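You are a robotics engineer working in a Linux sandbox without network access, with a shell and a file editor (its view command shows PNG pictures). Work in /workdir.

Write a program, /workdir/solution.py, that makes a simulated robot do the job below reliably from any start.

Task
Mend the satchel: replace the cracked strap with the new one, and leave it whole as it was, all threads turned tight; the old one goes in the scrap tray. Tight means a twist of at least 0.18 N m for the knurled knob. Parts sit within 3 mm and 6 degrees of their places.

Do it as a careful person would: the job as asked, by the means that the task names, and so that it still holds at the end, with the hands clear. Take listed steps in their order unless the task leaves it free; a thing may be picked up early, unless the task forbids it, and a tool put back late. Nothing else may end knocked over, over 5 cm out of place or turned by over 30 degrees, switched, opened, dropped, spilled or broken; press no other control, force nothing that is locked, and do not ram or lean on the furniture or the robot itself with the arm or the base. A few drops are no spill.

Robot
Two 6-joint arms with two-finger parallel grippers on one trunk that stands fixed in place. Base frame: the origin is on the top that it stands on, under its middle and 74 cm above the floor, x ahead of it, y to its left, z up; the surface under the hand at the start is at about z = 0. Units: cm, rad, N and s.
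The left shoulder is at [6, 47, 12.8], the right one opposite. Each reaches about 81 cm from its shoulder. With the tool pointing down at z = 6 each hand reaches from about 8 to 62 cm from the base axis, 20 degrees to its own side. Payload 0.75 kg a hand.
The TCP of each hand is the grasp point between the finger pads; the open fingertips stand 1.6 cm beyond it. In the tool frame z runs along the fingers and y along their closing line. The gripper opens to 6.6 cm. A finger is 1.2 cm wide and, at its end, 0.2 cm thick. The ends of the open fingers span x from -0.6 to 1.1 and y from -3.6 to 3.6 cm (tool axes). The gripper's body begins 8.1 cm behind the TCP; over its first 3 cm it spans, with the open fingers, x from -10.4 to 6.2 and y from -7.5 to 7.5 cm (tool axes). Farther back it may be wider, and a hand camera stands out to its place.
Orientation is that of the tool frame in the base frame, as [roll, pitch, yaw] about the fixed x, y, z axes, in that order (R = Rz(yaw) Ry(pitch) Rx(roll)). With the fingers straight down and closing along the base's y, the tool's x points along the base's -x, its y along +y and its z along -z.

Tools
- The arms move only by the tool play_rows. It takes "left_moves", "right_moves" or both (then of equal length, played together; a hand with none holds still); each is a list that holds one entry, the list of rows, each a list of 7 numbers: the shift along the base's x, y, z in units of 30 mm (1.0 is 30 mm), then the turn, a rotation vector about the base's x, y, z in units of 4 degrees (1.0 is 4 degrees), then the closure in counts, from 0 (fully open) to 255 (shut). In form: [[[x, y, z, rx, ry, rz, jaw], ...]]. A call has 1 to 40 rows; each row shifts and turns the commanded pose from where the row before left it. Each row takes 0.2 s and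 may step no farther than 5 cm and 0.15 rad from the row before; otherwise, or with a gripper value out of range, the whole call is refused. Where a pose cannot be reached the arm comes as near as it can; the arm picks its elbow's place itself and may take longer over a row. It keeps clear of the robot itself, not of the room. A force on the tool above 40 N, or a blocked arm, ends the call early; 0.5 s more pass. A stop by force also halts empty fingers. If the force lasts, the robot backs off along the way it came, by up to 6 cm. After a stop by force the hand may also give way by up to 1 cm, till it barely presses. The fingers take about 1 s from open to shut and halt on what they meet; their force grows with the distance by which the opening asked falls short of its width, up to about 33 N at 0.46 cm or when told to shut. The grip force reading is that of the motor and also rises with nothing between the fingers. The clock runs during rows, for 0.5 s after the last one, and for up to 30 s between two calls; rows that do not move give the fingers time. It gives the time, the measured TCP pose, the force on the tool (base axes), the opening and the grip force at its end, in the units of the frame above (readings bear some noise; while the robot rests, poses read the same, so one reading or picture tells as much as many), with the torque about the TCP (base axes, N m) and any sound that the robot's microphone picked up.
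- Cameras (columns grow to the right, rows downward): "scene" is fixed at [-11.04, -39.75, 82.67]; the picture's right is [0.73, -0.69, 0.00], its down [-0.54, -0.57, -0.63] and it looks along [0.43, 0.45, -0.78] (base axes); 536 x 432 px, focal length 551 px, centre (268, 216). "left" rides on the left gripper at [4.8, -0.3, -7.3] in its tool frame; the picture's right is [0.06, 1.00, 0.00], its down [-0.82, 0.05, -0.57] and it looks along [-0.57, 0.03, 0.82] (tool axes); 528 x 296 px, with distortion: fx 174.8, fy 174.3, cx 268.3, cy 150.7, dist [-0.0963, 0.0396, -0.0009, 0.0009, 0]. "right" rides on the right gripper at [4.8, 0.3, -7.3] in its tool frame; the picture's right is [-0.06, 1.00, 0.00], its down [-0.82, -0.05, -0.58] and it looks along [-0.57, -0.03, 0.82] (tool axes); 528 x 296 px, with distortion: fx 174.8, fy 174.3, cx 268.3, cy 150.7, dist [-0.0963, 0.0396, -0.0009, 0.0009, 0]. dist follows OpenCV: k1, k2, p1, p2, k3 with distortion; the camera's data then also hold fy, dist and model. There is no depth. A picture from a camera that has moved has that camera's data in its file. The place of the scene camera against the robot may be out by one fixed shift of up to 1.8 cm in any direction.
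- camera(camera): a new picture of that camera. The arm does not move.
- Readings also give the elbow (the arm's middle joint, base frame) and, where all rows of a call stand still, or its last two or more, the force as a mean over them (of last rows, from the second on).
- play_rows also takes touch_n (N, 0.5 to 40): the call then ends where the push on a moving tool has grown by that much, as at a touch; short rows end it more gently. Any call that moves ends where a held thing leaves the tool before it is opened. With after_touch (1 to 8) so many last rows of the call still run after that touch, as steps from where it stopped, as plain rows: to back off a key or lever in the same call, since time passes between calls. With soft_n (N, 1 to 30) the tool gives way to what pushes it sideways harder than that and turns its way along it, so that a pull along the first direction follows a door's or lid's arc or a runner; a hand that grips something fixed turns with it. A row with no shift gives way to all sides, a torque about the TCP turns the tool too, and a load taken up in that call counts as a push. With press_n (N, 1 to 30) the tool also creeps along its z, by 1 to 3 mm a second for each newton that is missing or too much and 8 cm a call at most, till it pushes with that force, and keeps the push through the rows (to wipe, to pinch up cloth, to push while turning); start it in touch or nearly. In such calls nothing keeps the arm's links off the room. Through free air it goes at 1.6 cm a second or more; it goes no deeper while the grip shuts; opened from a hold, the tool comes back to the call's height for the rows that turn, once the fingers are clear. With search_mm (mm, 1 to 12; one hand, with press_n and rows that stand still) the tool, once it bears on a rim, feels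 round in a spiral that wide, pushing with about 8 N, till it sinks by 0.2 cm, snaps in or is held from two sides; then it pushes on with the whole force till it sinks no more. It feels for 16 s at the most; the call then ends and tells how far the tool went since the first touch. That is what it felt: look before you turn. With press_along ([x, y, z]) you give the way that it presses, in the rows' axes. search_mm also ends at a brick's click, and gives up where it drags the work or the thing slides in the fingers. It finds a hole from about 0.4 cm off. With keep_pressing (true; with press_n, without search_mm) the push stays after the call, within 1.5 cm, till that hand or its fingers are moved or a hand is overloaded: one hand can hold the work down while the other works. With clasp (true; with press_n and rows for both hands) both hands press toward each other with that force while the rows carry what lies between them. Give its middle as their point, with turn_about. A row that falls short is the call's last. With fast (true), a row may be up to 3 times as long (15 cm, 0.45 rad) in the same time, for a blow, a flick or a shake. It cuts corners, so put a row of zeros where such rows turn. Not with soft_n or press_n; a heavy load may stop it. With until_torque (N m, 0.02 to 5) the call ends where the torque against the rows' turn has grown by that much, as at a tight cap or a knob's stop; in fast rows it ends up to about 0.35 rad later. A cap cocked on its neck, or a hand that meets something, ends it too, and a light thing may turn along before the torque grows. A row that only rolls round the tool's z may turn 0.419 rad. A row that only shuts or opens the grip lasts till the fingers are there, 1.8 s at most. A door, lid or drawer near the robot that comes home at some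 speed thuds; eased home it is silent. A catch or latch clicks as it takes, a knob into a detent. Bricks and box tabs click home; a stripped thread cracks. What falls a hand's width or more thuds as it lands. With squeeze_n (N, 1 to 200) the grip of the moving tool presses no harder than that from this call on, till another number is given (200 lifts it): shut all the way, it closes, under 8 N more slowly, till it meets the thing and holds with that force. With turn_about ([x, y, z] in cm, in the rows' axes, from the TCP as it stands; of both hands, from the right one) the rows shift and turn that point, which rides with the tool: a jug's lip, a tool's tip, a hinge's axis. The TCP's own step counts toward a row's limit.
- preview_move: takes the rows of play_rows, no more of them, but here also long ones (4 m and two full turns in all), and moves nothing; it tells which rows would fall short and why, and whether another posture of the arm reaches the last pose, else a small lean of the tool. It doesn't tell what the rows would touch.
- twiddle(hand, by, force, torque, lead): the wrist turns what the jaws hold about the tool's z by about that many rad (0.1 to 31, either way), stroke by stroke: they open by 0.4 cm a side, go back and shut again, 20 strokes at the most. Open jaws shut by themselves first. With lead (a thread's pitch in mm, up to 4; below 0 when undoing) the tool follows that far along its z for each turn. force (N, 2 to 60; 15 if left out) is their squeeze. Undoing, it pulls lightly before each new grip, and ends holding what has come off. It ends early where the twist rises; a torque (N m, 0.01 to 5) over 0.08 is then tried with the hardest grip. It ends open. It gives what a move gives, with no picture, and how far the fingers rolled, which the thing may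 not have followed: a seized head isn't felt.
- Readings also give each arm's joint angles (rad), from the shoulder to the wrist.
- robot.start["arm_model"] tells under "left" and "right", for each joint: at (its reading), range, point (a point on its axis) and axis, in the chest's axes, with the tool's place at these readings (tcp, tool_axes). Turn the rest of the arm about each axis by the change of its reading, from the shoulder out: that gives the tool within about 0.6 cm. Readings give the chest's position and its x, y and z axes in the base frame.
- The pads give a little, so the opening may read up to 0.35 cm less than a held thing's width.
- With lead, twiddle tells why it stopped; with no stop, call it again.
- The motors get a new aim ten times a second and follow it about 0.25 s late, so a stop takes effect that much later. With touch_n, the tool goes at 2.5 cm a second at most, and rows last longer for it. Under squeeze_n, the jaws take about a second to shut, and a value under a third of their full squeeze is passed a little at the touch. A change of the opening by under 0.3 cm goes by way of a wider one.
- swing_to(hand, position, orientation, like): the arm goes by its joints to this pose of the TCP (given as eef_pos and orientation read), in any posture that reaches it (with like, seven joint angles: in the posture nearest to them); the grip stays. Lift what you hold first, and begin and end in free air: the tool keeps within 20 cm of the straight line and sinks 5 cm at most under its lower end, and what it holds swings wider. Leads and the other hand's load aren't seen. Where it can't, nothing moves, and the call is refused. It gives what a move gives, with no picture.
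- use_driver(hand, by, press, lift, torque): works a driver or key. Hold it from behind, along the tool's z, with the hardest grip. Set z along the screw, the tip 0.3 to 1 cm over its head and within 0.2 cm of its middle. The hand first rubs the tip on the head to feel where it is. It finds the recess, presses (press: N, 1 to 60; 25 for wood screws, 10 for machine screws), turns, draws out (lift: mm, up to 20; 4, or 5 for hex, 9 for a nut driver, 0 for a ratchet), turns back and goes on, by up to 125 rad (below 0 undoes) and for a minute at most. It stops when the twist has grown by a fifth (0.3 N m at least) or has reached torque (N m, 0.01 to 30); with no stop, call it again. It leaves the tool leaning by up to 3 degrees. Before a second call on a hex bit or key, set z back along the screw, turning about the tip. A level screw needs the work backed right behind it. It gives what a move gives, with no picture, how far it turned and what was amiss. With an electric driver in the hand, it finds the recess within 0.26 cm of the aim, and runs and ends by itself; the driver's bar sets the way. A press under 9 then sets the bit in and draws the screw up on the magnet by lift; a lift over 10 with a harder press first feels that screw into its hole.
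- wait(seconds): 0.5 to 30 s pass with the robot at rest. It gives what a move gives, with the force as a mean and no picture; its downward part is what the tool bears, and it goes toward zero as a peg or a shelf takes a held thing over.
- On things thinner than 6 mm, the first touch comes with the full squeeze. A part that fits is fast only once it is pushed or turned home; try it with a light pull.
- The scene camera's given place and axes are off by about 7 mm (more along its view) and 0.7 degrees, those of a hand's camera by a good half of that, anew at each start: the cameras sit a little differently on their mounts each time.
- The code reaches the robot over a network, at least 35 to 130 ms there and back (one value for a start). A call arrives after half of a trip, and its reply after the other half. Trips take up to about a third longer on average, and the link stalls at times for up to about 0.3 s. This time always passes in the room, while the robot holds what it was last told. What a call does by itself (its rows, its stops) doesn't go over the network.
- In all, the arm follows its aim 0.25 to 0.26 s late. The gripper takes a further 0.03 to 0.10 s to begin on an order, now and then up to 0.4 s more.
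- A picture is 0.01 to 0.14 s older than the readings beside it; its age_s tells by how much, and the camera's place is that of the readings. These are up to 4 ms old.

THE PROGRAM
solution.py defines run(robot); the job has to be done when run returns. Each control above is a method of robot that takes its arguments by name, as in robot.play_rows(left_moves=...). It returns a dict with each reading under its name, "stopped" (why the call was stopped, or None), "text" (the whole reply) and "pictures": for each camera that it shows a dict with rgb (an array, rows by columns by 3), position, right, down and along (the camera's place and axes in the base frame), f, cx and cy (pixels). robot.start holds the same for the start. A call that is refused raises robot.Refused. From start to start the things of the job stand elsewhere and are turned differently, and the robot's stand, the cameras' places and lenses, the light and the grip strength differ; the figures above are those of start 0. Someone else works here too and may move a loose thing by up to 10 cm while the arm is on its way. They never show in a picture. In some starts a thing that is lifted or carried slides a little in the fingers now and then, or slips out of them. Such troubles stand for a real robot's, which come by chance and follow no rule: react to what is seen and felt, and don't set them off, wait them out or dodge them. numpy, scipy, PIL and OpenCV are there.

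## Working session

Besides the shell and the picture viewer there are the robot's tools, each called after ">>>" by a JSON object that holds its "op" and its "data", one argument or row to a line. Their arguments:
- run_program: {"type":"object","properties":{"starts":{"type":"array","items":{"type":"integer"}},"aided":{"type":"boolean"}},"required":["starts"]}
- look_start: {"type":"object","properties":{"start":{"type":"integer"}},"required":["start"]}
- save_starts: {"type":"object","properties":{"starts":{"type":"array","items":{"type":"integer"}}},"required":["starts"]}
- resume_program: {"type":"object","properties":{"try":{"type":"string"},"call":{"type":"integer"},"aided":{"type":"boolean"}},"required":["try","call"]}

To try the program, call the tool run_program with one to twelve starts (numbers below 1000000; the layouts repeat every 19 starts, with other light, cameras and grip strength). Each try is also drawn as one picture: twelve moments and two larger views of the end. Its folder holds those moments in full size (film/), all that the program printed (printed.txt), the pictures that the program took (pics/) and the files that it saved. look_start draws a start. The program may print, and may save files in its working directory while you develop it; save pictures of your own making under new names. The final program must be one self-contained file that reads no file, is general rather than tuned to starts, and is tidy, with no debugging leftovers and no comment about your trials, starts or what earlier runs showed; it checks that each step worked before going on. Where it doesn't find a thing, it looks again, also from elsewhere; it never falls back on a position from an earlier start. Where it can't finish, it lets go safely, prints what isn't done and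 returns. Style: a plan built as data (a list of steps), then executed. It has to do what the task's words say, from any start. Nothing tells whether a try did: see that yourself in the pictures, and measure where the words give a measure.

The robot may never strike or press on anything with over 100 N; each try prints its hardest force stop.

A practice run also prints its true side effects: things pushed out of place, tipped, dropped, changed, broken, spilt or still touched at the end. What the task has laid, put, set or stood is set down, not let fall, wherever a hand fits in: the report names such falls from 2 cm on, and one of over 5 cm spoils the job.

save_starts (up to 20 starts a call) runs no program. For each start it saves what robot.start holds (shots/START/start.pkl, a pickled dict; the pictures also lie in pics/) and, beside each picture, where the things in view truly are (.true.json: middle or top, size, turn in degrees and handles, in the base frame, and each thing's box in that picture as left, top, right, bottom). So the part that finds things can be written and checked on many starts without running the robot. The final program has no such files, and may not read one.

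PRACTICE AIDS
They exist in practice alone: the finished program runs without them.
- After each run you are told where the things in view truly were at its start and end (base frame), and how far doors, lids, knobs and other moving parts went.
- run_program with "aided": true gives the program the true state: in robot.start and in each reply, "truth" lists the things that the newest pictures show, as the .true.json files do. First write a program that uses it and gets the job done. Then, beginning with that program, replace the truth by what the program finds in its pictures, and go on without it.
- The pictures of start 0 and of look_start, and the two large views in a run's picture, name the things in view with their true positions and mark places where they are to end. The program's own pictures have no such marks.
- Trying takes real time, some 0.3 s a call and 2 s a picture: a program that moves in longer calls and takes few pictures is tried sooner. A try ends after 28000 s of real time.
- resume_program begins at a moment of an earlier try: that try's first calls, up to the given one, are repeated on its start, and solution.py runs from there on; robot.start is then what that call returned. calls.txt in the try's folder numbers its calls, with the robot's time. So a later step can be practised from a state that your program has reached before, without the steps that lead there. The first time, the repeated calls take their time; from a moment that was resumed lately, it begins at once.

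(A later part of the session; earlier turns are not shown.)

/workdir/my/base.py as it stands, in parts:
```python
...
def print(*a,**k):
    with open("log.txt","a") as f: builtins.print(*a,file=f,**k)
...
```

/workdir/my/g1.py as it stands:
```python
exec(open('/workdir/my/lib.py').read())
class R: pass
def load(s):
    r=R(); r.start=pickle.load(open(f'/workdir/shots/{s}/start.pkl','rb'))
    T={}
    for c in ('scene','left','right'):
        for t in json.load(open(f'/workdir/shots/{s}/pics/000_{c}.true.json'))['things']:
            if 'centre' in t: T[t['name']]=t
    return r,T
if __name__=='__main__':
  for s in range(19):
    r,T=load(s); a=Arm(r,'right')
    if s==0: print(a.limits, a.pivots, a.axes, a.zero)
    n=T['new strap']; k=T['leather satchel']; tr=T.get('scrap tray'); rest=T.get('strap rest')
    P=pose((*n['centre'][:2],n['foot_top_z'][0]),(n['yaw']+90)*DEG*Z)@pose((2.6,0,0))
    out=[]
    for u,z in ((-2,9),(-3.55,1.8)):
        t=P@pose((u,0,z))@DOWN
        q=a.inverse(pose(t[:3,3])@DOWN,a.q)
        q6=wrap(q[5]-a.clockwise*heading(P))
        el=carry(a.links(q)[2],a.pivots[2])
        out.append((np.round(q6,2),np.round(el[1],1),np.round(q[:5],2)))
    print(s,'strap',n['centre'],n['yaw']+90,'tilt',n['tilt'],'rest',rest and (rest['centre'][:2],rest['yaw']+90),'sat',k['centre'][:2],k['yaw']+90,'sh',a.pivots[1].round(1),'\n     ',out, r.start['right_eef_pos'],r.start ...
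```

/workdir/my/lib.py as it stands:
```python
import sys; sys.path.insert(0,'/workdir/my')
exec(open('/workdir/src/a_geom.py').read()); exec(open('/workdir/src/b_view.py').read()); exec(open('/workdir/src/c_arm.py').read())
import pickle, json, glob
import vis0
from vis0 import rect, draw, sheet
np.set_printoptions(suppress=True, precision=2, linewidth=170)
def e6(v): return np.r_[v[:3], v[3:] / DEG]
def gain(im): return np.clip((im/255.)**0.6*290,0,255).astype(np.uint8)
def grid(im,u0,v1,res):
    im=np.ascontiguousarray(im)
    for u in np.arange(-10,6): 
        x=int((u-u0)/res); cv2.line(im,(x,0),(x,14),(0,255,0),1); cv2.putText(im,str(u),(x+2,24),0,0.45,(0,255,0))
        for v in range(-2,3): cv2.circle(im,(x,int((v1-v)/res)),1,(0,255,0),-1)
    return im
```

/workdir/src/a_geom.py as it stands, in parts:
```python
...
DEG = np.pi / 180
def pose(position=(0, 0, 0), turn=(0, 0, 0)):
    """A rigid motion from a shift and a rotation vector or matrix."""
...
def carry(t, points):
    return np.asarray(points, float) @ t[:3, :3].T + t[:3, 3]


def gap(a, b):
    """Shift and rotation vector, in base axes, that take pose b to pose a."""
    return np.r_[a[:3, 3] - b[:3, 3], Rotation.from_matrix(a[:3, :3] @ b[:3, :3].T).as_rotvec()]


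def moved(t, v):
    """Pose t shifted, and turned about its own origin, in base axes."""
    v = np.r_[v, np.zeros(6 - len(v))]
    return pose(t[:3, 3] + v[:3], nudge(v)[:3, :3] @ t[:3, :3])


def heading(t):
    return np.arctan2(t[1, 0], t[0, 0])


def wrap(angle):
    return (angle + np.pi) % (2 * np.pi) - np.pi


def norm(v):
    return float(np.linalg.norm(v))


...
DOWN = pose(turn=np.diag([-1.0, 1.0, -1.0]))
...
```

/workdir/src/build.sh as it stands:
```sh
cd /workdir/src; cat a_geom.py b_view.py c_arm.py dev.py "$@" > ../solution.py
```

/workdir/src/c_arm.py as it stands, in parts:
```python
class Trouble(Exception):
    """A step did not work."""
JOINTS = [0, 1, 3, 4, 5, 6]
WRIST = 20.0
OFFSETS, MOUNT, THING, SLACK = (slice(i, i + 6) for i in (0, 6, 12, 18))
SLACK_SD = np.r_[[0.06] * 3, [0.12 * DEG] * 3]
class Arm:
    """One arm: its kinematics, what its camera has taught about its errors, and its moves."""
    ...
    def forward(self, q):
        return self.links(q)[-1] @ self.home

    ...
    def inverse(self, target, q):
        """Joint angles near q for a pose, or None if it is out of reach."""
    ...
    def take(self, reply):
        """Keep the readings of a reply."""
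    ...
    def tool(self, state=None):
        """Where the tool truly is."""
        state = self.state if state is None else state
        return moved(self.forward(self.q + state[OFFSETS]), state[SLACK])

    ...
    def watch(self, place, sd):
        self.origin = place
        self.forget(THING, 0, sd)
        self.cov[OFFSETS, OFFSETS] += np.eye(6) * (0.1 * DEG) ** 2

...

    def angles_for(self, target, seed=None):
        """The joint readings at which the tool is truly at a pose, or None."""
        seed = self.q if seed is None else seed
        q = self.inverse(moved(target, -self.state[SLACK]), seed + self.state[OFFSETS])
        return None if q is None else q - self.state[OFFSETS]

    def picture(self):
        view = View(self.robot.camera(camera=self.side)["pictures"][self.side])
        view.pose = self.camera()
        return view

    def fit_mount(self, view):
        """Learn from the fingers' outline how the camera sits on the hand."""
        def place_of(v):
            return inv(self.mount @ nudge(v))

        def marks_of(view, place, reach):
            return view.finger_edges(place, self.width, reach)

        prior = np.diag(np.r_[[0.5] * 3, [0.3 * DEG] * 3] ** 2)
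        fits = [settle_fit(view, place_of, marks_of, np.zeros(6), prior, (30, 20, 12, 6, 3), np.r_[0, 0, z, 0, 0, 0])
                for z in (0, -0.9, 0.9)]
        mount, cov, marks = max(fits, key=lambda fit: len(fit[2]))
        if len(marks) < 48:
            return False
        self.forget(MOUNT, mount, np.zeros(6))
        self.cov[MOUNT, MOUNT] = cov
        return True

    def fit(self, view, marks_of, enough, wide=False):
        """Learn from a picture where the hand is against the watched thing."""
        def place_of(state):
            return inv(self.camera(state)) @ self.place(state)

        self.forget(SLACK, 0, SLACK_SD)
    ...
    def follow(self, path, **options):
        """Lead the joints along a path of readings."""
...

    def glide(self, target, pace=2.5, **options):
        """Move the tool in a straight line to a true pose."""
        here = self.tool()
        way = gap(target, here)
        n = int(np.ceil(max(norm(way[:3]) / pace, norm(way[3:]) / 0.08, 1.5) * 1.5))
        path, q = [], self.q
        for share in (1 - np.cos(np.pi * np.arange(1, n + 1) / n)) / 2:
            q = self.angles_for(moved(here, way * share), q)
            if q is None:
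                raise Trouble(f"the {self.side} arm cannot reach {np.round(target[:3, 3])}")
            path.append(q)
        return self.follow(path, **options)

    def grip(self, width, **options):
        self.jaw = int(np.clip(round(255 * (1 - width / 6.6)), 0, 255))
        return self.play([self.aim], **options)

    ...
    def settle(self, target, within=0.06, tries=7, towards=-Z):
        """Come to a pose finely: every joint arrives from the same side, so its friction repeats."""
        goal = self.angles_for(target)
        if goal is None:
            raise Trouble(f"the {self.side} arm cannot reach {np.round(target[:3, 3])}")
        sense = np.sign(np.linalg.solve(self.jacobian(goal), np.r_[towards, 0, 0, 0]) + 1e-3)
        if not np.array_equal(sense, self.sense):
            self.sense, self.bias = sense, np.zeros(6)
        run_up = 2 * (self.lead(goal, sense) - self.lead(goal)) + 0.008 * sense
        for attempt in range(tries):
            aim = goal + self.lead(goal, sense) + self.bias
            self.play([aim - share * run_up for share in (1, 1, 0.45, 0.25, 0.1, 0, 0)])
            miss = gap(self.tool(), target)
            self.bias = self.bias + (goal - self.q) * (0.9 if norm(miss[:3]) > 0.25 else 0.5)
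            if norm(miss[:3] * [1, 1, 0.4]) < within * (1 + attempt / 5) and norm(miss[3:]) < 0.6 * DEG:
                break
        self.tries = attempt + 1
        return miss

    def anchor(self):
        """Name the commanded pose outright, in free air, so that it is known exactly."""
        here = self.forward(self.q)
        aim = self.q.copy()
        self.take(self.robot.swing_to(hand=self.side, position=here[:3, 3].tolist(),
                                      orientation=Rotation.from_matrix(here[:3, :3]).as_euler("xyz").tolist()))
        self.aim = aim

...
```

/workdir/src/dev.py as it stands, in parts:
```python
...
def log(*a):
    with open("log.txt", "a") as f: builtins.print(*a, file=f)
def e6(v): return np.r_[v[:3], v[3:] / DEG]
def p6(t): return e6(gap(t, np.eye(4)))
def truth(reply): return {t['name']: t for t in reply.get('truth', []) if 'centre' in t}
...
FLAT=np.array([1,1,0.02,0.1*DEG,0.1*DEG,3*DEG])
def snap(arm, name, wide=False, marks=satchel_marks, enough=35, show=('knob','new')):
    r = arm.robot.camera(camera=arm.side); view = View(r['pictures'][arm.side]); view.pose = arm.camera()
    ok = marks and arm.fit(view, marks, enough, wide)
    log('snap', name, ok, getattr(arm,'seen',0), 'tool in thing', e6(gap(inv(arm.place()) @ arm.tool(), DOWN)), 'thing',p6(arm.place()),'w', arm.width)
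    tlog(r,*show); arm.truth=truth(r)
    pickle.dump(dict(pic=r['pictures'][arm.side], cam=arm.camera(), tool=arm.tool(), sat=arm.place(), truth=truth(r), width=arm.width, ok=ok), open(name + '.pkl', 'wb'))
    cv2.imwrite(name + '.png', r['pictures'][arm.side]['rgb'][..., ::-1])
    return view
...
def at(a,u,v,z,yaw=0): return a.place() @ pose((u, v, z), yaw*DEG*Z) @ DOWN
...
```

View /workdir/my/a.png

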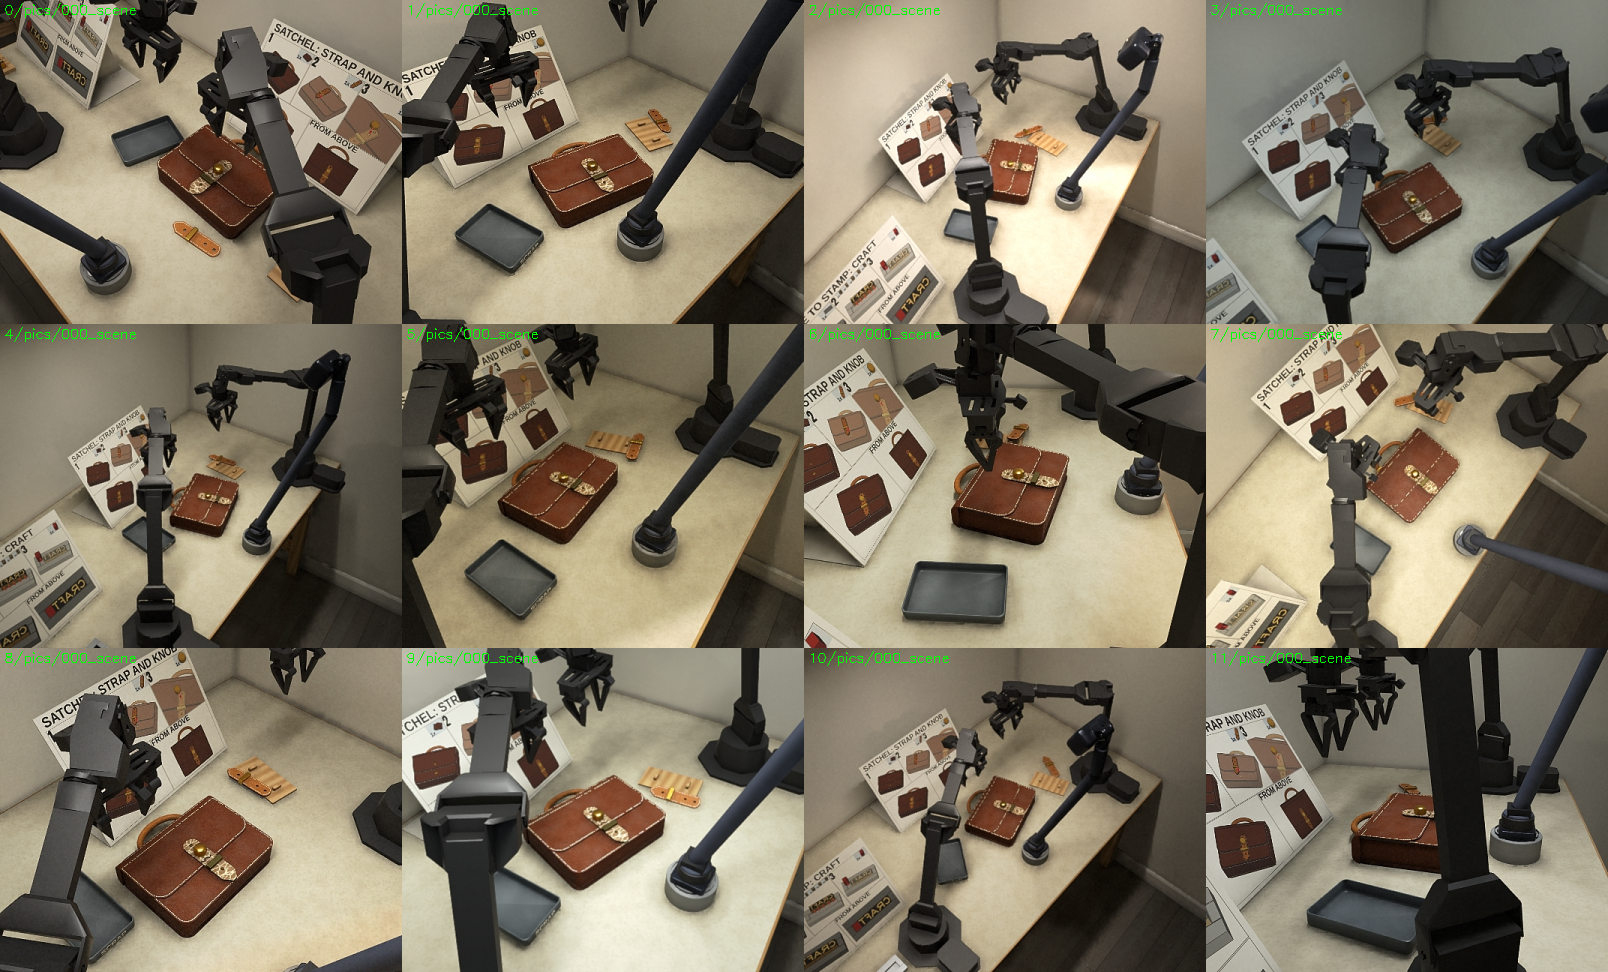

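```bash
cd /workdir/src; python3 - <<'EOF'
s=open('c_arm.py').read()
old=s[s.index("    def angles_for("):s.index("    def picture(")]
new='''    def angles_for(self, target, seed=None):
        """The joint readings at which the tool is truly at a pose, or None."""
        seed = self.q if seed is None else seed
        q = self.inverse(moved(target, -self.state[SLACK]), seed + self.state[OFFSETS])
        return None if q is None else q - self.state[OFFSETS]

    def posture(self, target):
        """Joint readings for a pose that keep the arm within its limits and off the wall, or None."""
        yaw = heading(target @ DOWN)
        q = self.angles_for(moved(target, np.r_[0, 0, 0, -yaw * Z]), np.r_[self.zero[0], BENT])
        if q is not None:
            q[5] -= self.clockwise * yaw
            q = self.angles_for(target, q)
        if q is None:
            return None
        near = self.q[5] + wrap(q[5] - self.q[5])
        q[5] = np.clip(near if abs(near) < SPIN + 0.3 else wrap(near), -SPIN, SPIN)
        links = self.links(q)
        stretch = norm(carry(links[-1] @ self.home, -WRIST * Z) - self.pivots[1])
        within = (q[:5] > self.limits[:5, 0] + 0.1).all() and (q[:5] < self.limits[:5, 1] - 0.1).all()
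        behind = abs(carry(links[2], self.pivots[2])[1]) - abs(self.pivots[1][1])
        return q if within and stretch < STRETCH and behind < ELBOW_ROOM else None

    def leaned(self, target, about=None):
        """The pose, leaned about its TCP no more than it takes to reach it."""
        if about is None:
            about = np.cross(Z, target[:3, 3] - self.pivots[1])
        for lean in sorted(np.arange(-48, 49, 3) * DEG, key=abs):
            tried = moved(target, np.r_[0, 0, 0, lean * about / norm(about)])
            if self.posture(tried) is not None:
                return tried
        raise Trouble(f"the {self.side} arm cannot reach {np.round(target[:3, 3])}")

'''
s=s.replace(old,new)
old=s[s.index("    def glide("):s.index("    def grip(")]
new='''    def glide(self, target, pace=2.5):
        """Move the TCP in a straight line to a true pose; the wrist turns the way that its joints allow."""
        goal = self.posture(self.leaned(target))
        here, way = self.tool()[:3, 3], goal - self.q
        shift = target[:3, 3] - here
        rows = int(np.ceil(max(norm(shift) / pace, np.abs(way).max() / 0.1, 1.5) * 1.6))
        path = []
        for share in (1 - np.cos(np.pi * np.arange(1, rows + 1) / rows)) / 2:
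            between = self.q + way * share
            turn = moved(self.forward(between + self.state[OFFSETS]), self.state[SLACK])[:3, :3]
            q = self.angles_for(pose(here + shift * share, turn), between)
            path.append(between if q is None else q)
        return self.follow(path)

'''
s=s.replace(old,new)
s=s.replace('''WRIST = 20.0
''','''WRIST, STRETCH, ELBOW_ROOM, SPIN = 20.0, 59.8, 2.5, 2.97
BENT = [0.2, 1.6, 0, 1.3, 0.8]
''')
s=s.replace('''        goal = self.angles_for(target)
        if goal is None:
            raise Trouble(f"the {self.side} arm cannot reach {np.round(target[:3, 3])}")
        sense''','''        goal = self.posture(self.leaned(target))
        target = moved(self.forward(goal + self.state[OFFSETS]), self.state[SLACK])
        sense''')
open('c_arm.py','w').write(s)
EOF
cat > x11.py <<'EOF'
def spot(x,y,z,yaw=0): return pose((x,y,z),yaw*DEG*Z)@DOWN
def go(a,t):
    r=a.glide(t); log('  at',p6(a.tool()@DOWN),'q',a.q,'elbow',r[a.side+'_elbow'],'F',a.force,r['stopped'])
def run(robot):
    T=truth(robot.start); log(T); k=T['leather satchel']
    arms={s:Arm(robot,s) for s in ('right','left')}
    for s,a in arms.items():
        a.anchor(); go(a,spot(33,31 if s=='left' else -31,20)); v=snap(a,s[0]+'park',marks=None,show=()); log('mount',a.fit_mount(v),e6(a.state[MOUNT]))
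    sat=pose((*k['centre'][:2],6),(k['yaw']+90)*DEG*Z)@pose((-3,0,0))
    a=arms['right']; a.take(robot.wait(seconds=0.5)); a.watch(sat,FLAT)
    go(a,spot(22,-8,22)); snap(a,'r0',marks=None,show=())
    go(a,at(a,-2,0,12)); snap(a,'r1',True,show=())
    go(a,at(a,-2,0,6)); snap(a,'r2',show=())
    go(a,spot(30,-18,20,-90)); snap(a,'r3',marks=None,show=())
    go(a,spot(25,-28,19)); snap(a,'r4',marks=None,show=())
    t=a.truth.get('new strap') or T['new strap']
    a.watch(pose((*t['centre'][:2],t['centre'][2]-0.6),(t['yaw']+90)*DEG*Z)@pose((2.6,0,0)),[1.5,1.5,0.5,10*DEG,10*DEG,5*DEG])
    go(a,at(a,-2,0,13)); snap(a,'n0',marks=None,show=('new',))
    go(a,at(a,-2,0,8)); snap(a,'n1',True,strap_marks,25,show=('new',))
    a.grip(4.6); go(a,at(a,-3.55,0,5)); snap(a,'n2',False,strap_marks,25,show=('new',))
    go(a,at(a,-2,0,12)); go(a,spot(33,-31,20))
    a=arms['left']; a.take(robot.wait(seconds=0.5)); a.watch(sat,FLAT)
    go(a,moved(at(a,-2,0,13),[0,4,0])); snap(a,'l0',True,show=())
    go(a,spot(30,10,21,90)); snap(a,'l1',marks=None,show=())
    go(a,spot(24,22,21)); snap(a,'l2',marks=None,show=())
    t=a.truth.get('scrap tray') or T['scrap tray']
    go(a,pose((*t['centre'][:2],0),(t['yaw']+90)*DEG*Z)@pose((-3,0,12))@DOWN); snap(a,'l3',marks=None,show=('tray',))
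EOF
sh build.sh x11.py; cd ..; cat > my/g2.py <<'EOF'
exec(open('/workdir/my/g1.py').read().split("if __name__")[0])
def spot(x,y,z,yaw=0): return pose((x,y,z),yaw*DEG*Z)@DOWN
import time
for s in (0,8,12):
    r,T=load(s)
    for side,ts in (('right',[spot(33,-31,20),spot(22,-8,22),spot(30,-18,20,-90),spot(25,-28,19),spot(20,-34,9,218),spot(33,2,18)]),('left',[spot(33,31,20),spot(30,10,21,90),spot(24,22,21),spot(27,-8,7.8),spot(27,-8,18)])):
        a=Arm(r,side)
        for t in ts:
            t0=time.time(); l=a.leaned(t); print(side,t[:3,3],e6(gap(l,t))[3:],a.posture(l),round(time.time()-t0,2))
EOF
python3 my/g2.py
```

```text
right [ 33. -31.  20.] [0. 0. 0.] [ 0.53 -0.14  1.83  0.    1.46  0.53] 0.0
right [22. -8. 22.] [0. 0. 0.] [1.18 0.21 1.32 0.   1.61 1.18] 0.0
right [ 30. -18.  20.] [0. 0. 0.] [0.88 0.06 1.59 0.   1.49 2.45] 0.0
right [ 25. -28.  19.] [0. 0. 0.] [ 0.78 -0.29  2.    0.    1.43  0.78] 0.0
right [ 20. -34.   9.] [-8.16  8.8   0.  ] [ 0.75 -0.29  2.37 -0.    1.27  2.97] 0.02
right [33.  2. 18.] [ 5.25 -2.9   0.  ] [1.07 0.74 0.59 0.   1.7  1.07] 0.02
left [33. 31. 20.] [0. 0. 0.] [ 0.54 -0.14  1.83  0.    1.46  0.53] 0.0
left [30. 10. 21.] [0. 0. 0.] [1.   0.28 1.25 0.   1.6  2.57] 0.0
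left [24. 22. 21.] [0. 0. 0.] [ 0.95 -0.17  1.82  0.    1.49  0.95] 0.0
left [27.  -8.   7.8] [-2.8  -1.07  0.  ] [1.21 0.96 0.53 0.   1.6  1.21] 0.01
left [27. -8. 18.] [-14.01  -5.35   0.  ] [1.21 0.72 0.65 0.   1.51 1.21] 0.08
right [ 33. -31.  20.] [0. 0. 0.] [ 0.54 -0.14  1.83  0.    1.46  0.53] 0.0
right [22. -8. 22.] [0. 0. 0.] [1.18 0.21 1.32 0.   1.61 1.18] 0.0
right [ 30. -18.  20.] [0. 0. 0.] [0.88 0.06 1.59 0.   1.49 2.45] 0.0
right [ 25. -28.  19.] [0. 0. 0.] [ 0.79 -0.29  2.    0.    1.43  0.79] 0.0
right [ 20. -34.   9.] [-8.17  8.79  0.  ] [ 0.75 -0.29  2.37 -0.    1.27 -2.97] 0.02
right [33.  2. 18.] [ 5.26 -2.89  0.  ] [1.07 0.74 0.59 0.   1.7  1.07] 0.03
left [33. 31. 20.] [0. 0. 0.] [ 0.53 -0.14  1.83  0.    1.46  0.53] 0.0
left [30. 10. 21.] [0. 0. 0.] [1.   0.28 1.25 0.   1.6  2.57] 0.0
left [24. 22. 21.] [0. 0. 0.] [ 0.95 -0.17  1.82  0.    1.49  0.95] 0.0
left [27.  -8.   7.8] [-2.8  -1.07  0.  ] [1.21 0.95 0.53 0.   1.6  1.21] 0.01
left [27. -8. 18.] [-14.01  -5.35   0.  ] [1.21 0.72 0.65 0.   1.51 1.21] 0.08
right [ 33. -31.  20.] [0. 0. 0.] [ 0.53 -0.14  1.83  0.    1.46  0.53] 0.0
right [22. -8. 22.] [0. 0. 0.] [1.18 0.21 1.32 0.   1.61 1.18] 0.0
right [ 30. -18.  20.] [0. 0. 0.] [0.88 0.06 1.59 0.   1.49 2.45] 0.0
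right [ 25. -28.  19.] [0. 0. 0.] [ 0.79 -0.29  2.    0.    1.43  0.78] 0.0
right [ 20. -34.   9.] [-8.17  8.79 -0.  ] [ 0.75 -0.29  2.37 -0.    1.27  2.97] 0.02
right [33.  2. 18.] [ 5.26 -2.9   0.  ] [1.07 0.74 0.59 0.   1.7  1.07] 0.02
left [33. 31. 20.] [0. 0. 0.] [ 0.53 -0.14  1.83  0.    1.46  0.53] 0.0
left [30. 10. 21.] [0. 0. 0.] [1.   0.28 1.25 0.   1.6  2.57] 0.0
left [24. 22. 21.] [0. 0. 0.] [ 0.95 -0.17  1.82  0.    1.49  0.95] 0.0
left [27.  -8.   7.8] [-2.8  -1.07  0.  ] [1.21 0.95 0.53 0.   1.6  1.21] 0.01
left [27. -8. 18.] [-14.01  -5.35   0.  ] [1.21 0.72 0.65 0.   1.51 1.21] 0.08
```

```bash
cd /workdir/src; python3 - <<'EOF'
s=open('c_arm.py').read()
s=s.replace("            path.append(between if q is None else q)\n","            path.append(between if q is None else np.r_[q[:5], np.clip(q[5], -SPIN, SPIN)])\n")
open('c_arm.py','w').write(s)
EOF
sh build.sh x11.py
```

```text
(no output)
```

>>> {"op": "run_program", "data": {
  "starts": [19,20,21,22,23,24,25,26,27,28,29,30],
  "aided": true
}}

```text
start 19: the program ran to its end; ended at 71 s after 35 calls; force stops 0; side effects: none; picture: runs/020_start19/film.png
truly, at the start (base frame, cm): leather satchel middle [35.8, -0.3, 3.6], turned -89.0 degrees; new strap middle [19.0, -7.1, 0.6], turned -171.0 degrees; knurled knob middle [32.8, -0.3, 7.2], turned -89.0 degrees; cracked strap middle [30.2, -0.4, 6.6], turned -89.0 degrees; scrap tray top [29.6, 22.6, 0.4], turned -107.0 degrees; scrap tray middle [29.6, 22.6, 1.3], turned -107.0 degrees; leaflet middle [59.7, -7.9, 13.3], turned -90.0 degrees; strap rest middle [31.0, -28.0, 0.9], turned -90.0 degrees
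truly, at the end (base frame, cm): leather satchel middle [35.8, -0.3, 3.6], turned -89.0 degrees; new strap middle [13.7, -6.6, 0.6], turned -170.0 degrees; knurled knob middle [32.8, -0.3, 7.2], turned -89.0 degrees; cracked strap middle [30.2, -0.4, 6.6], turned -89.0 degrees; scrap tray top [29.6, 22.6, 0.4], turned -107.0 degrees; scrap tray middle [29.6, 22.6, 1.3], turned -107.0 degrees; strap rest middle [31.0, -28.0, 0.9], turned -90.0 degrees; leaflet middle [59.7, -7.9, 13.3], turned -90.0 degrees; leaflet middle [34.9, 65.5, 13.3], turned -90.0 degrees

start 20: the program ran to its end; ended at 59 s after 35 calls; force stops 0; side effects: none; picture: runs/020_start20/film.png
truly, at the start (base frame, cm): leather satchel middle [23.0, -5.1, 3.6], turned -104.0 degrees; new strap middle [26.7, -38.7, 0.6], turned -115.0 degrees; knurled knob middle [20.1, -4.4, 7.2], turned -104.0 degrees; cracked strap middle [17.5, -3.8, 6.6], turned -104.0 degrees; scrap tray top [21.9, 21.8, 0.4], turned -75.0 degrees; leaflet middle [53.0, 0.8, 13.3], turned -90.0 degrees; scrap tray middle [21.9, 21.8, 1.3], turned -75.0 degrees; strap rest middle [24.8, -31.0, 0.9], turned -108.0 degrees
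truly, at the end (base frame, cm): leather satchel middle [23.0, -5.1, 3.6], turned -104.0 degrees; new strap middle [26.7, -38.7, 0.6], turned -115.0 degrees; knurled knob middle [20.1, -4.4, 7.2], turned -104.0 degrees; cracked strap middle [17.5, -3.8, 6.6], turned -104.0 degrees; scrap tray top [21.9, 21.8, 0.4], turned -75.0 degrees; scrap tray middle [21.9, 21.8, 1.3], turned -75.0 degrees; strap rest middle [24.8, -31.0, 0.9], turned -108.0 degrees; leaflet middle [53.0, 0.8, 13.3], turned -90.0 degrees

start 21: the program ran to its end; ended at 71 s after 35 calls; force stops 0; side effects: none; picture: runs/020_start21/film.png
truly, at the start (base frame, cm): leather satchel middle [27.3, 1.1, 3.6], turned -72.0 degrees; new strap middle [29.6, -24.7, 1.1], turned 144.0 degrees; knurled knob middle [24.5, 0.1, 7.2], turned -72.0 degrees; cracked strap middle [22.0, -0.6, 6.6], turned -72.0 degrees; scrap tray top [24.3, 28.1, 0.4], turned -76.0 degrees; scrap tray middle [24.3, 28.1, 1.3], turned -76.0 degrees; strap rest middle [19.9, -22.7, 0.9], turned -99.0 degrees; leaflet middle [54.9, 6.4, 13.3], turned -89.0 degrees
truly, at the end (base frame, cm): leather satchel middle [27.3, 1.1, 3.6], turned -72.0 degrees; new strap middle [29.6, -24.7, 1.1], turned 144.0 degrees; knurled knob middle [24.5, 0.1, 7.2], turned -72.0 degrees; cracked strap middle [22.0, -0.6, 6.6], turned -72.0 degrees; scrap tray top [24.3, 28.1, 0.4], turned -76.0 degrees; scrap tray middle [24.3, 28.1, 1.3], turned -76.0 degrees; strap rest middle [19.9, -22.7, 0.9], turned -99.0 degrees; leaflet middle [54.9, 6.4, 13.3], turned -89.0 degrees; leaflet middle [29.9, 70.5, 13.3], turned -90.0 degrees

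start 22: the program ran to its end; ended at 67 s after 35 calls; force stops 0; side effects: none; picture: runs/020_start22/film.png
truly, at the start (base frame, cm): leather satchel middle [30.1, 0.9, 3.6], turned -105.0 degrees; new strap middle [47.4, -31.2, 1.3], turned -30.0 degrees; knurled knob middle [27.2, 1.7, 7.2], turned -105.0 degrees; cracked strap middle [24.6, 2.3, 6.6], turned -105.0 degrees; scrap tray top [37.4, 26.6, 0.4], turned -94.0 degrees; scrap tray middle [37.4, 26.6, 1.3], turned -94.0 degrees; strap rest middle [40.3, -26.4, 0.9], turned -91.0 degrees; leaflet middle [61.7, 6.8, 13.3], turned -83.0 degrees
truly, at the end (base frame, cm): leather satchel middle [30.1, 0.9, 3.6], turned -105.0 degrees; new strap middle [47.4, -31.2, 1.3], turned -30.0 degrees; knurled knob middle [27.2, 1.7, 7.2], turned -105.0 degrees; cracked strap middle [24.6, 2.3, 6.6], turned -105.0 degrees; scrap tray top [37.4, 26.6, 0.4], turned -94.0 degrees; scrap tray middle [37.4, 26.6, 1.3], turned -94.0 degrees; strap rest middle [40.3, -26.4, 0.9], turned -91.0 degrees; leaflet middle [61.7, 6.8, 13.3], turned -83.0 degrees; leaflet middle [39.9, 70.5, 13.3], turned -90.0 degrees

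start 23: the program ran to its end; ended at 80 s after 37 calls; force stops 0; side effects: none; picture: runs/020_start23/film.png
truly, at the start (base frame, cm): leather satchel middle [26.9, -4.7, 3.6], turned -75.0 degrees; new strap middle [36.1, -35.0, 1.4], turned 96.0 degrees; knurled knob middle [24.1, -5.5, 7.2], turned -75.0 degrees; cracked strap middle [21.5, -6.2, 6.6], turned -75.0 degrees; scrap tray top [32.6, 19.2, 0.4], turned -97.0 degrees; scrap tray middle [32.6, 19.2, 1.3], turned -97.0 degrees; leaflet middle [57.8, 3.1, 13.3], turned -85.0 degrees; strap rest middle [31.9, -31.2, 0.9], turned -94.0 degrees
truly, at the end (base frame, cm): leather satchel middle [26.9, -4.7, 3.6], turned -75.0 degrees; new strap middle [36.1, -35.0, 1.4], turned 96.0 degrees; knurled knob middle [24.1, -5.5, 7.2], turned -75.0 degrees; cracked strap middle [21.5, -6.2, 6.6], turned -75.0 degrees; scrap tray top [32.6, 19.2, 0.4], turned -97.0 degrees; scrap tray middle [32.6, 19.2, 1.3], turned -97.0 degrees; strap rest middle [31.9, -31.2, 0.9], turned -94.0 degrees; leaflet middle [57.8, 3.1, 13.3], turned -85.0 degrees

start 24: the program ran to its end; ended at 71 s after 35 calls; force stops 0; side effects: none; picture: runs/020_start24/film.png
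truly, at the start (base frame, cm): leather satchel middle [29.7, -1.2, 3.6], turned -86.0 degrees; new strap middle [22.3, -29.0, 1.4], turned 18.0 degrees; knurled knob middle [26.7, -1.4, 7.2], turned -86.0 degrees; cracked strap middle [24.1, -1.6, 6.6], turned -86.0 degrees; scrap tray top [20.7, 24.0, 0.4], turned -91.0 degrees; strap rest middle [29.1, -27.1, 0.9], turned -73.0 degrees; leaflet middle [53.9, -5.2, 13.3], turned -90.0 degrees; scrap tray middle [20.7, 24.0, 1.3], turned -91.0 degrees
truly, at the end (base frame, cm): leather satchel middle [29.7, -1.2, 3.6], turned -86.0 degrees; new strap middle [22.3, -29.0, 1.4], turned 18.0 degrees; knurled knob middle [26.7, -1.4, 7.2], turned -86.0 degrees; cracked strap middle [24.1, -1.6, 6.6], turned -86.0 degrees; scrap tray top [20.7, 24.0, 0.4], turned -91.0 degrees; scrap tray middle [20.7, 24.0, 1.3], turned -91.0 degrees; strap rest middle [29.1, -27.1, 0.9], turned -73.0 degrees; leaflet middle [53.9, -5.2, 13.3], turned -90.0 degrees; leaflet middle [29.9, 65.5, 13.3], turned -90.0 degrees

start 25: the program ran to its end; ended at 66 s after 35 calls; force stops 0; side effects: none; picture: runs/020_start25/film.png
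truly, at the start (base frame, cm): leather satchel middle [29.8, 0.8, 3.6], turned -104.0 degrees; new strap middle [28.6, -26.5, 1.7], turned -15.0 degrees; knurled knob middle [26.9, 1.5, 7.2], turned -104.0 degrees; cracked strap middle [24.3, 2.1, 6.6], turned -104.0 degrees; scrap tray top [35.5, 28.9, 0.4], turned -88.0 degrees; strap rest middle [34.8, -21.9, 0.9], turned -94.0 degrees; scrap tray middle [35.5, 28.9, 1.3], turned -88.0 degrees; leaflet middle [61.8, 2.5, 13.3], turned -96.0 degrees
truly, at the end (base frame, cm): leather satchel middle [29.8, 0.8, 3.6], turned -104.0 degrees; new strap middle [28.6, -26.5, 1.7], turned -15.0 degrees; knurled knob middle [26.9, 1.5, 7.2], turned -104.0 degrees; cracked strap middle [24.3, 2.1, 6.6], turned -104.0 degrees; scrap tray top [35.5, 28.9, 0.4], turned -88.0 degrees; scrap tray middle [35.5, 28.9, 1.3], turned -88.0 degrees; strap rest middle [34.8, -21.9, 0.9], turned -94.0 degrees; leaflet middle [61.8, 2.5, 13.3], turned -96.0 degrees; leaflet middle [39.9, 70.5, 13.3], turned -90.0 degrees

start 26: the program ran to its end; ended at 63 s after 35 calls; force stops 0; side effects: none; picture: runs/020_start26/film.png
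truly, at the start (base frame, cm): leather satchel middle [28.9, -6.9, 3.6], turned -95.0 degrees; new strap middle [43.6, -29.5, 1.7], turned -46.0 degrees; knurled knob middle [25.9, -6.6, 7.2], turned -95.0 degrees; cracked strap middle [23.3, -6.4, 6.6], turned -95.0 degrees; scrap tray top [26.9, 21.8, 0.4], turned -87.0 degrees; scrap tray middle [26.9, 21.8, 1.3], turned -87.0 degrees; strap rest middle [36.7, -31.5, 0.9], turned -78.0 degrees; leaflet middle [63.5, -14.3, 13.3], turned -95.0 degrees
truly, at the end (base frame, cm): leather satchel middle [28.9, -6.9, 3.6], turned -95.0 degrees; new strap middle [43.6, -29.5, 1.7], turned -46.0 degrees; knurled knob middle [25.9, -6.6, 7.2], turned -95.0 degrees; cracked strap middle [23.3, -6.4, 6.6], turned -95.0 degrees; scrap tray top [26.9, 21.8, 0.4], turned -87.0 degrees; scrap tray middle [26.9, 21.8, 1.3], turned -87.0 degrees; strap rest middle [36.7, -31.5, 0.9], turned -78.0 degrees; leaflet middle [63.5, -14.3, 13.3], turned -95.0 degrees

start 27: the program ran to its end; ended at 85 s after 37 calls; force stops 0; side effects: none; picture: runs/020_start27/film.png
truly, at the start (base frame, cm): leather satchel middle [33.6, -7.6, 3.6], turned -90.0 degrees; new strap middle [39.6, -34.0, 1.4], turned 91.0 degrees; knurled knob middle [30.6, -7.6, 7.2], turned -90.0 degrees; cracked strap middle [28.0, -7.6, 6.6], turned -90.0 degrees; scrap tray top [38.9, 15.0, 0.4], turned -88.0 degrees; strap rest middle [37.8, -37.6, 0.9], turned -99.0 degrees; scrap tray middle [38.9, 15.0, 1.3], turned -88.0 degrees; leaflet middle [59.8, -18.8, 13.3], turned -85.0 degrees
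truly, at the end (base frame, cm): leather satchel middle [33.6, -7.6, 3.6], turned -90.0 degrees; new strap middle [39.6, -34.0, 1.4], turned 91.0 degrees; knurled knob middle [30.6, -7.6, 7.2], turned -90.0 degrees; cracked strap middle [28.0, -7.6, 6.6], turned -90.0 degrees; scrap tray top [38.9, 15.0, 0.4], turned -88.0 degrees; scrap tray middle [38.9, 15.0, 1.3], turned -88.0 degrees; strap rest middle [37.8, -37.6, 0.9], turned -99.0 degrees; leaflet middle [59.8, -18.8, 13.3], turned -85.0 degrees

start 28: the program ran to its end; ended at 73 s after 36 calls; force stops 0; side effects: none; picture: runs/020_start28/film.png
truly, at the start (base frame, cm): leather satchel middle [26.2, -3.7, 3.6], turned -107.0 degrees; new strap middle [14.4, -23.9, 1.1], turned 96.0 degrees; knurled knob middle [23.3, -2.8, 7.2], turned -107.0 degrees; cracked strap middle [20.8, -2.0, 6.6], turned -107.0 degrees; scrap tray top [27.9, 21.6, 0.4], turned -90.0 degrees; scrap tray middle [27.9, 21.6, 1.3], turned -90.0 degrees; leaflet middle [53.9, -2.4, 13.3], turned -89.0 degrees; strap rest middle [17.7, -28.7, 0.9], turned -83.0 degrees
truly, at the end (base frame, cm): leather satchel middle [26.2, -3.7, 3.6], turned -107.0 degrees; new strap middle [14.4, -23.9, 1.1], turned 96.0 degrees; knurled knob middle [23.3, -2.8, 7.2], turned -107.0 degrees; cracked strap middle [20.8, -2.0, 6.6], turned -107.0 degrees; scrap tray top [27.9, 21.6, 0.4], turned -90.0 degrees; scrap tray middle [27.9, 21.6, 1.3], turned -90.0 degrees; strap rest middle [17.7, -28.7, 0.9], turned -83.0 degrees; leaflet middle [53.9, -2.4, 13.3], turned -89.0 degrees; leaflet middle [29.9, 65.5, 13.3], turned -90.0 degrees

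start 29: the program ran to its end; ended at 78 s after 37 calls; force stops 0; side effects: none; picture: runs/020_start29/film.png
truly, at the start (base frame, cm): leather satchel middle [23.6, -4.6, 3.6], turned -72.0 degrees; new strap middle [22.6, -38.0, 0.6], turned 65.0 degrees; knurled knob middle [20.7, -5.5, 7.2], turned -72.0 degrees; cracked strap middle [18.2, -6.3, 6.6], turned -72.0 degrees; scrap tray top [21.0, 23.5, 0.4], turned -124.0 degrees; leaflet middle [53.8, 6.2, 13.3], turned -90.0 degrees; strap rest middle [17.1, -30.2, 0.9], turned -72.0 degrees; scrap tray middle [21.0, 23.5, 1.3], turned -124.0 degrees
truly, at the end (base frame, cm): leather satchel middle [23.6, -4.6, 3.6], turned -72.0 degrees; new strap middle [22.6, -38.0, 0.6], turned 65.0 degrees; knurled knob middle [20.7, -5.5, 7.2], turned -72.0 degrees; cracked strap middle [18.2, -6.3, 6.6], turned -72.0 degrees; scrap tray top [21.0, 23.5, 0.4], turned -124.0 degrees; scrap tray middle [21.0, 23.5, 1.3], turned -124.0 degrees; strap rest middle [17.1, -30.2, 0.9], turned -72.0 degrees; leaflet middle [53.8, 6.2, 13.3], turned -90.0 degrees; leaflet middle [29.9, 65.5, 13.3], turned -90.0 degrees; type holder middle [6.0, 65.5, 1.2], turned -90.0 degrees; locking wedge middle [-4.0, 61.5, 1.5], turned -70.0 degrees

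start 30: the program ran to its end; ended at 63 s after 35 calls; force stops 0; side effects: none; picture: runs/020_start30/film.png
truly, at the start (base frame, cm): leather satchel middle [22.7, -1.9, 3.6], turned -93.0 degrees; new strap middle [28.7, -34.8, 1.0], turned -151.0 degrees; knurled knob middle [19.7, -1.8, 7.2], turned -93.0 degrees; cracked strap middle [17.0, -1.7, 6.6], turned -93.0 degrees; scrap tray top [21.4, 28.0, 0.4], turned -102.0 degrees; leaflet middle [51.7, 10.9, 13.3], turned -90.0 degrees; strap rest middle [25.4, -26.2, 0.9], turned -83.0 degrees; scrap tray middle [21.4, 28.0, 1.3], turned -102.0 degrees
truly, at the end (base frame, cm): leather satchel middle [22.7, -1.9, 3.6], turned -93.0 degrees; new strap middle [20.2, -39.9, 0.6], turned -137.0 degrees; knurled knob middle [19.7, -1.8, 7.2], turned -93.0 degrees; cracked strap middle [17.0, -1.7, 6.6], turned -93.0 degrees; scrap tray top [21.4, 28.0, 0.4], turned -102.0 degrees; scrap tray middle [21.4, 28.0, 1.3], turned -102.0 degrees; strap rest middle [25.4, -26.2, 0.9], turned -83.0 degrees; leaflet middle [51.7, 10.9, 13.3], turned -90.0 degrees; leaflet middle [29.9, 70.5, 13.3], turned -90.0 degrees
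```

>>> {"op": "run_program", "data": {
  "starts": [31,32,33,34,35,36,37],
  "aided": true
}}

```text
start 31: the program ran to its end; ended at 76 s after 35 calls; force stops 0; side effects: none; picture: runs/021_start31/film.png
truly, at the start (base frame, cm): leather satchel middle [22.7, -0.7, 3.6], turned -115.0 degrees; new strap middle [19.9, -33.9, 1.1], turned 128.0 degrees; knurled knob middle [20.0, 0.6, 7.2], turned -115.0 degrees; cracked strap middle [17.6, 1.7, 6.6], turned -115.0 degrees; scrap tray top [38.1, 27.1, 0.4], turned -62.0 degrees; scrap tray middle [38.1, 27.1, 1.3], turned -62.0 degrees; strap rest middle [23.8, -26.2, 0.9], turned -114.0 degrees; leaflet middle [55.9, -9.0, 13.3], turned -82.0 degrees
truly, at the end (base frame, cm): leather satchel middle [22.7, -0.7, 3.6], turned -115.0 degrees; new strap middle [19.9, -33.9, 1.1], turned 128.0 degrees; knurled knob middle [20.0, 0.6, 7.2], turned -115.0 degrees; cracked strap middle [17.6, 1.7, 6.6], turned -115.0 degrees; scrap tray top [38.1, 27.1, 0.4], turned -62.0 degrees; scrap tray middle [38.1, 27.1, 1.3], turned -62.0 degrees; strap rest middle [23.8, -26.2, 0.9], turned -114.0 degrees; leaflet middle [55.9, -9.0, 13.3], turned -82.0 degrees; leaflet middle [34.9, 70.5, 13.3], turned -90.0 degrees

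start 32: the program ran to its end; ended at 70 s after 35 calls; force stops 0; side effects: none; picture: runs/021_start32/film.png
truly, at the start (base frame, cm): leather satchel middle [26.5, 1.6, 3.6], turned -71.0 degrees; new strap middle [32.4, -28.2, 1.0], turned 158.0 degrees; knurled knob middle [23.7, 0.6, 7.2], turned -71.0 degrees; cracked strap middle [21.2, -0.3, 6.6], turned -71.0 degrees; scrap tray top [32.3, 27.8, 0.4], turned -67.0 degrees; scrap tray middle [32.3, 27.8, 1.3], turned -67.0 degrees; strap rest middle [23.4, -24.3, 0.9], turned -100.0 degrees; leaflet middle [63.0, -3.9, 13.3], turned -90.0 degrees
truly, at the end (base frame, cm): leather satchel middle [26.5, 1.6, 3.6], turned -71.0 degrees; new strap middle [32.4, -28.2, 1.0], turned 158.0 degrees; knurled knob middle [23.7, 0.6, 7.2], turned -71.0 degrees; cracked strap middle [21.2, -0.3, 6.6], turned -71.0 degrees; scrap tray top [32.3, 27.8, 0.4], turned -67.0 degrees; scrap tray middle [32.3, 27.8, 1.3], turned -67.0 degrees; strap rest middle [23.4, -24.3, 0.9], turned -100.0 degrees; leaflet middle [63.0, -3.9, 13.3], turned -90.0 degrees; leaflet middle [39.9, 70.5, 13.3], turned -90.0 degrees

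start 33: the program ran to its end; ended at 59 s after 35 calls; force stops 0; side effects: none; picture: runs/021_start33/film.png
truly, at the start (base frame, cm): leather satchel middle [24.2, -0.8, 3.6], turned -75.0 degrees; new strap middle [36.5, -32.4, 0.6], turned -76.0 degrees; knurled knob middle [21.3, -1.6, 7.2], turned -75.0 degrees; cracked strap middle [18.8, -2.3, 6.6], turned -75.0 degrees; strap rest middle [38.2, -25.5, 0.9], turned -85.0 degrees; scrap tray middle [43.4, 27.5, 1.3], turned -75.0 degrees; leaflet middle [60.7, -5.4, 13.3], turned -84.0 degrees
truly, at the end (base frame, cm): leather satchel middle [24.2, -0.8, 3.6], turned -75.0 degrees; new strap middle [36.5, -32.4, 0.6], turned -76.0 degrees; knurled knob middle [21.3, -1.6, 7.2], turned -75.0 degrees; cracked strap middle [18.8, -2.3, 6.6], turned -75.0 degrees; scrap tray top [43.4, 27.5, 0.4], turned -75.0 degrees; scrap tray middle [43.4, 27.5, 1.3], turned -75.0 degrees; strap rest middle [38.2, -25.5, 0.9], turned -85.0 degrees; leaflet middle [60.7, -5.4, 13.3], turned -84.0 degrees; leaflet middle [39.9, 70.5, 13.3], turned -90.0 degrees

start 34: the program ran to its end; ended at 81 s after 37 calls; force stops 0; side effects: none; picture: runs/021_start34/film.png
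truly, at the start (base frame, cm): leather satchel middle [28.1, 0.5, 3.6], turned -63.0 degrees; new strap middle [30.6, -30.9, 0.6], turned 81.0 degrees; knurled knob middle [25.4, -0.8, 7.2], turned -63.0 degrees; cracked strap middle [23.1, -2.0, 6.6], turned -63.0 degrees; scrap tray top [38.0, 27.4, 0.4], turned -95.0 degrees; strap rest middle [36.0, -23.0, 0.9], turned -90.0 degrees; scrap tray middle [38.0, 27.4, 1.3], turned -95.0 degrees; leaflet middle [59.4, -2.6, 13.3], turned -82.0 degrees
truly, at the end (base frame, cm): leather satchel middle [28.1, 0.5, 3.6], turned -63.0 degrees; new strap middle [30.6, -30.9, 0.6], turned 81.0 degrees; knurled knob middle [25.4, -0.8, 7.2], turned -63.0 degrees; cracked strap middle [23.1, -2.0, 6.6], turned -63.0 degrees; scrap tray top [38.0, 27.4, 0.4], turned -95.0 degrees; scrap tray middle [38.0, 27.4, 1.3], turned -95.0 degrees; strap rest middle [36.0, -23.0, 0.9], turned -90.0 degrees; leaflet middle [59.4, -2.6, 13.3], turned -82.0 degrees; leaflet middle [39.9, 70.5, 13.3], turned -90.0 degrees

start 35: the program ran to its end; ended at 79 s after 37 calls; force stops 0; side effects: none; picture: runs/021_start35/film.png
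truly, at the start (base frame, cm): leather satchel middle [25.0, -1.4, 3.6], turned -91.0 degrees; new strap middle [26.9, -24.9, 1.4], turned 113.0 degrees; knurled knob middle [22.0, -1.4, 7.2], turned -91.0 degrees; cracked strap middle [19.4, -1.3, 6.6], turned -91.0 degrees; scrap tray top [16.7, 22.5, 0.4], turned -97.0 degrees; strap rest middle [21.9, -21.0, 0.9], turned -90.0 degrees; leaflet middle [53.5, 1.2, 13.3], turned -89.0 degrees; scrap tray middle [16.7, 22.5, 1.3], turned -97.0 degrees
truly, at the end (base frame, cm): leather satchel middle [25.0, -1.4, 3.6], turned -91.0 degrees; new strap middle [26.9, -24.9, 1.4], turned 113.0 degrees; knurled knob middle [22.0, -1.4, 7.2], turned -91.0 degrees; cracked strap middle [19.4, -1.3, 6.6], turned -91.0 degrees; scrap tray top [16.7, 22.5, 0.4], turned -97.0 degrees; scrap tray middle [16.7, 22.5, 1.3], turned -97.0 degrees; strap rest middle [21.9, -21.0, 0.9], turned -90.0 degrees; leaflet middle [53.5, 1.2, 13.3], turned -89.0 degrees

start 36: the program ran to its end; ended at 64 s after 35 calls; force stops 0; side effects: none; picture: runs/021_start36/film.png
truly, at the start (base frame, cm): leather satchel middle [32.9, -8.2, 3.6], turned -86.0 degrees; new strap middle [39.2, -36.5, 1.1], turned -82.0 degrees; knurled knob middle [29.9, -8.4, 7.2], turned -86.0 degrees; cracked strap middle [27.3, -8.6, 6.6], turned -86.0 degrees; scrap tray top [35.2, 14.5, 0.4], turned -96.0 degrees; scrap tray middle [35.2, 14.5, 1.3], turned -96.0 degrees; strap rest middle [44.6, -30.2, 0.9], turned -80.0 degrees; leaflet middle [61.2, -0.8, 13.3], turned -84.0 degrees
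truly, at the end (base frame, cm): leather satchel middle [32.9, -8.2, 3.6], turned -86.0 degrees; new strap middle [39.2, -36.5, 1.1], turned -82.0 degrees; knurled knob middle [29.9, -8.4, 7.2], turned -86.0 degrees; cracked strap middle [27.3, -8.6, 6.6], turned -86.0 degrees; scrap tray top [35.2, 14.5, 0.4], turned -96.0 degrees; scrap tray middle [35.2, 14.5, 1.3], turned -96.0 degrees; strap rest middle [44.6, -30.2, 0.9], turned -80.0 degrees; leaflet middle [61.2, -0.8, 13.3], turned -84.0 degrees

start 37: the program ran to its end; ended at 73 s after 35 calls; force stops 0; side effects: none; picture: runs/021_start37/film.png
truly, at the start (base frame, cm): leather satchel middle [35.8, -0.4, 3.6], turned -103.0 degrees; new strap middle [32.5, -32.2, 1.2], turned 137.0 degrees; knurled knob middle [32.9, 0.3, 7.2], turned -103.0 degrees; cracked strap middle [30.3, 0.9, 6.6], turned -103.0 degrees; scrap tray top [47.0, 25.8, 0.4], turned -89.0 degrees; strap rest middle [31.7, -26.6, 0.9], turned -56.0 degrees; scrap tray middle [47.0, 25.8, 1.3], turned -89.0 degrees; leaflet middle [62.7, -3.9, 13.3], turned -92.0 degrees
truly, at the end (base frame, cm): leather satchel middle [35.8, -0.4, 3.6], turned -103.0 degrees; new strap middle [32.5, -32.2, 1.2], turned 137.0 degrees; knurled knob middle [32.9, 0.3, 7.2], turned -103.0 degrees; cracked strap middle [30.3, 0.9, 6.6], turned -103.0 degrees; scrap tray top [47.0, 25.8, 0.4], turned -89.0 degrees; scrap tray middle [47.0, 25.8, 1.3], turned -89.0 degrees; strap rest middle [31.7, -26.6, 0.9], turned -56.0 degrees; leaflet middle [62.7, -3.9, 13.3], turned -92.0 degrees
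```

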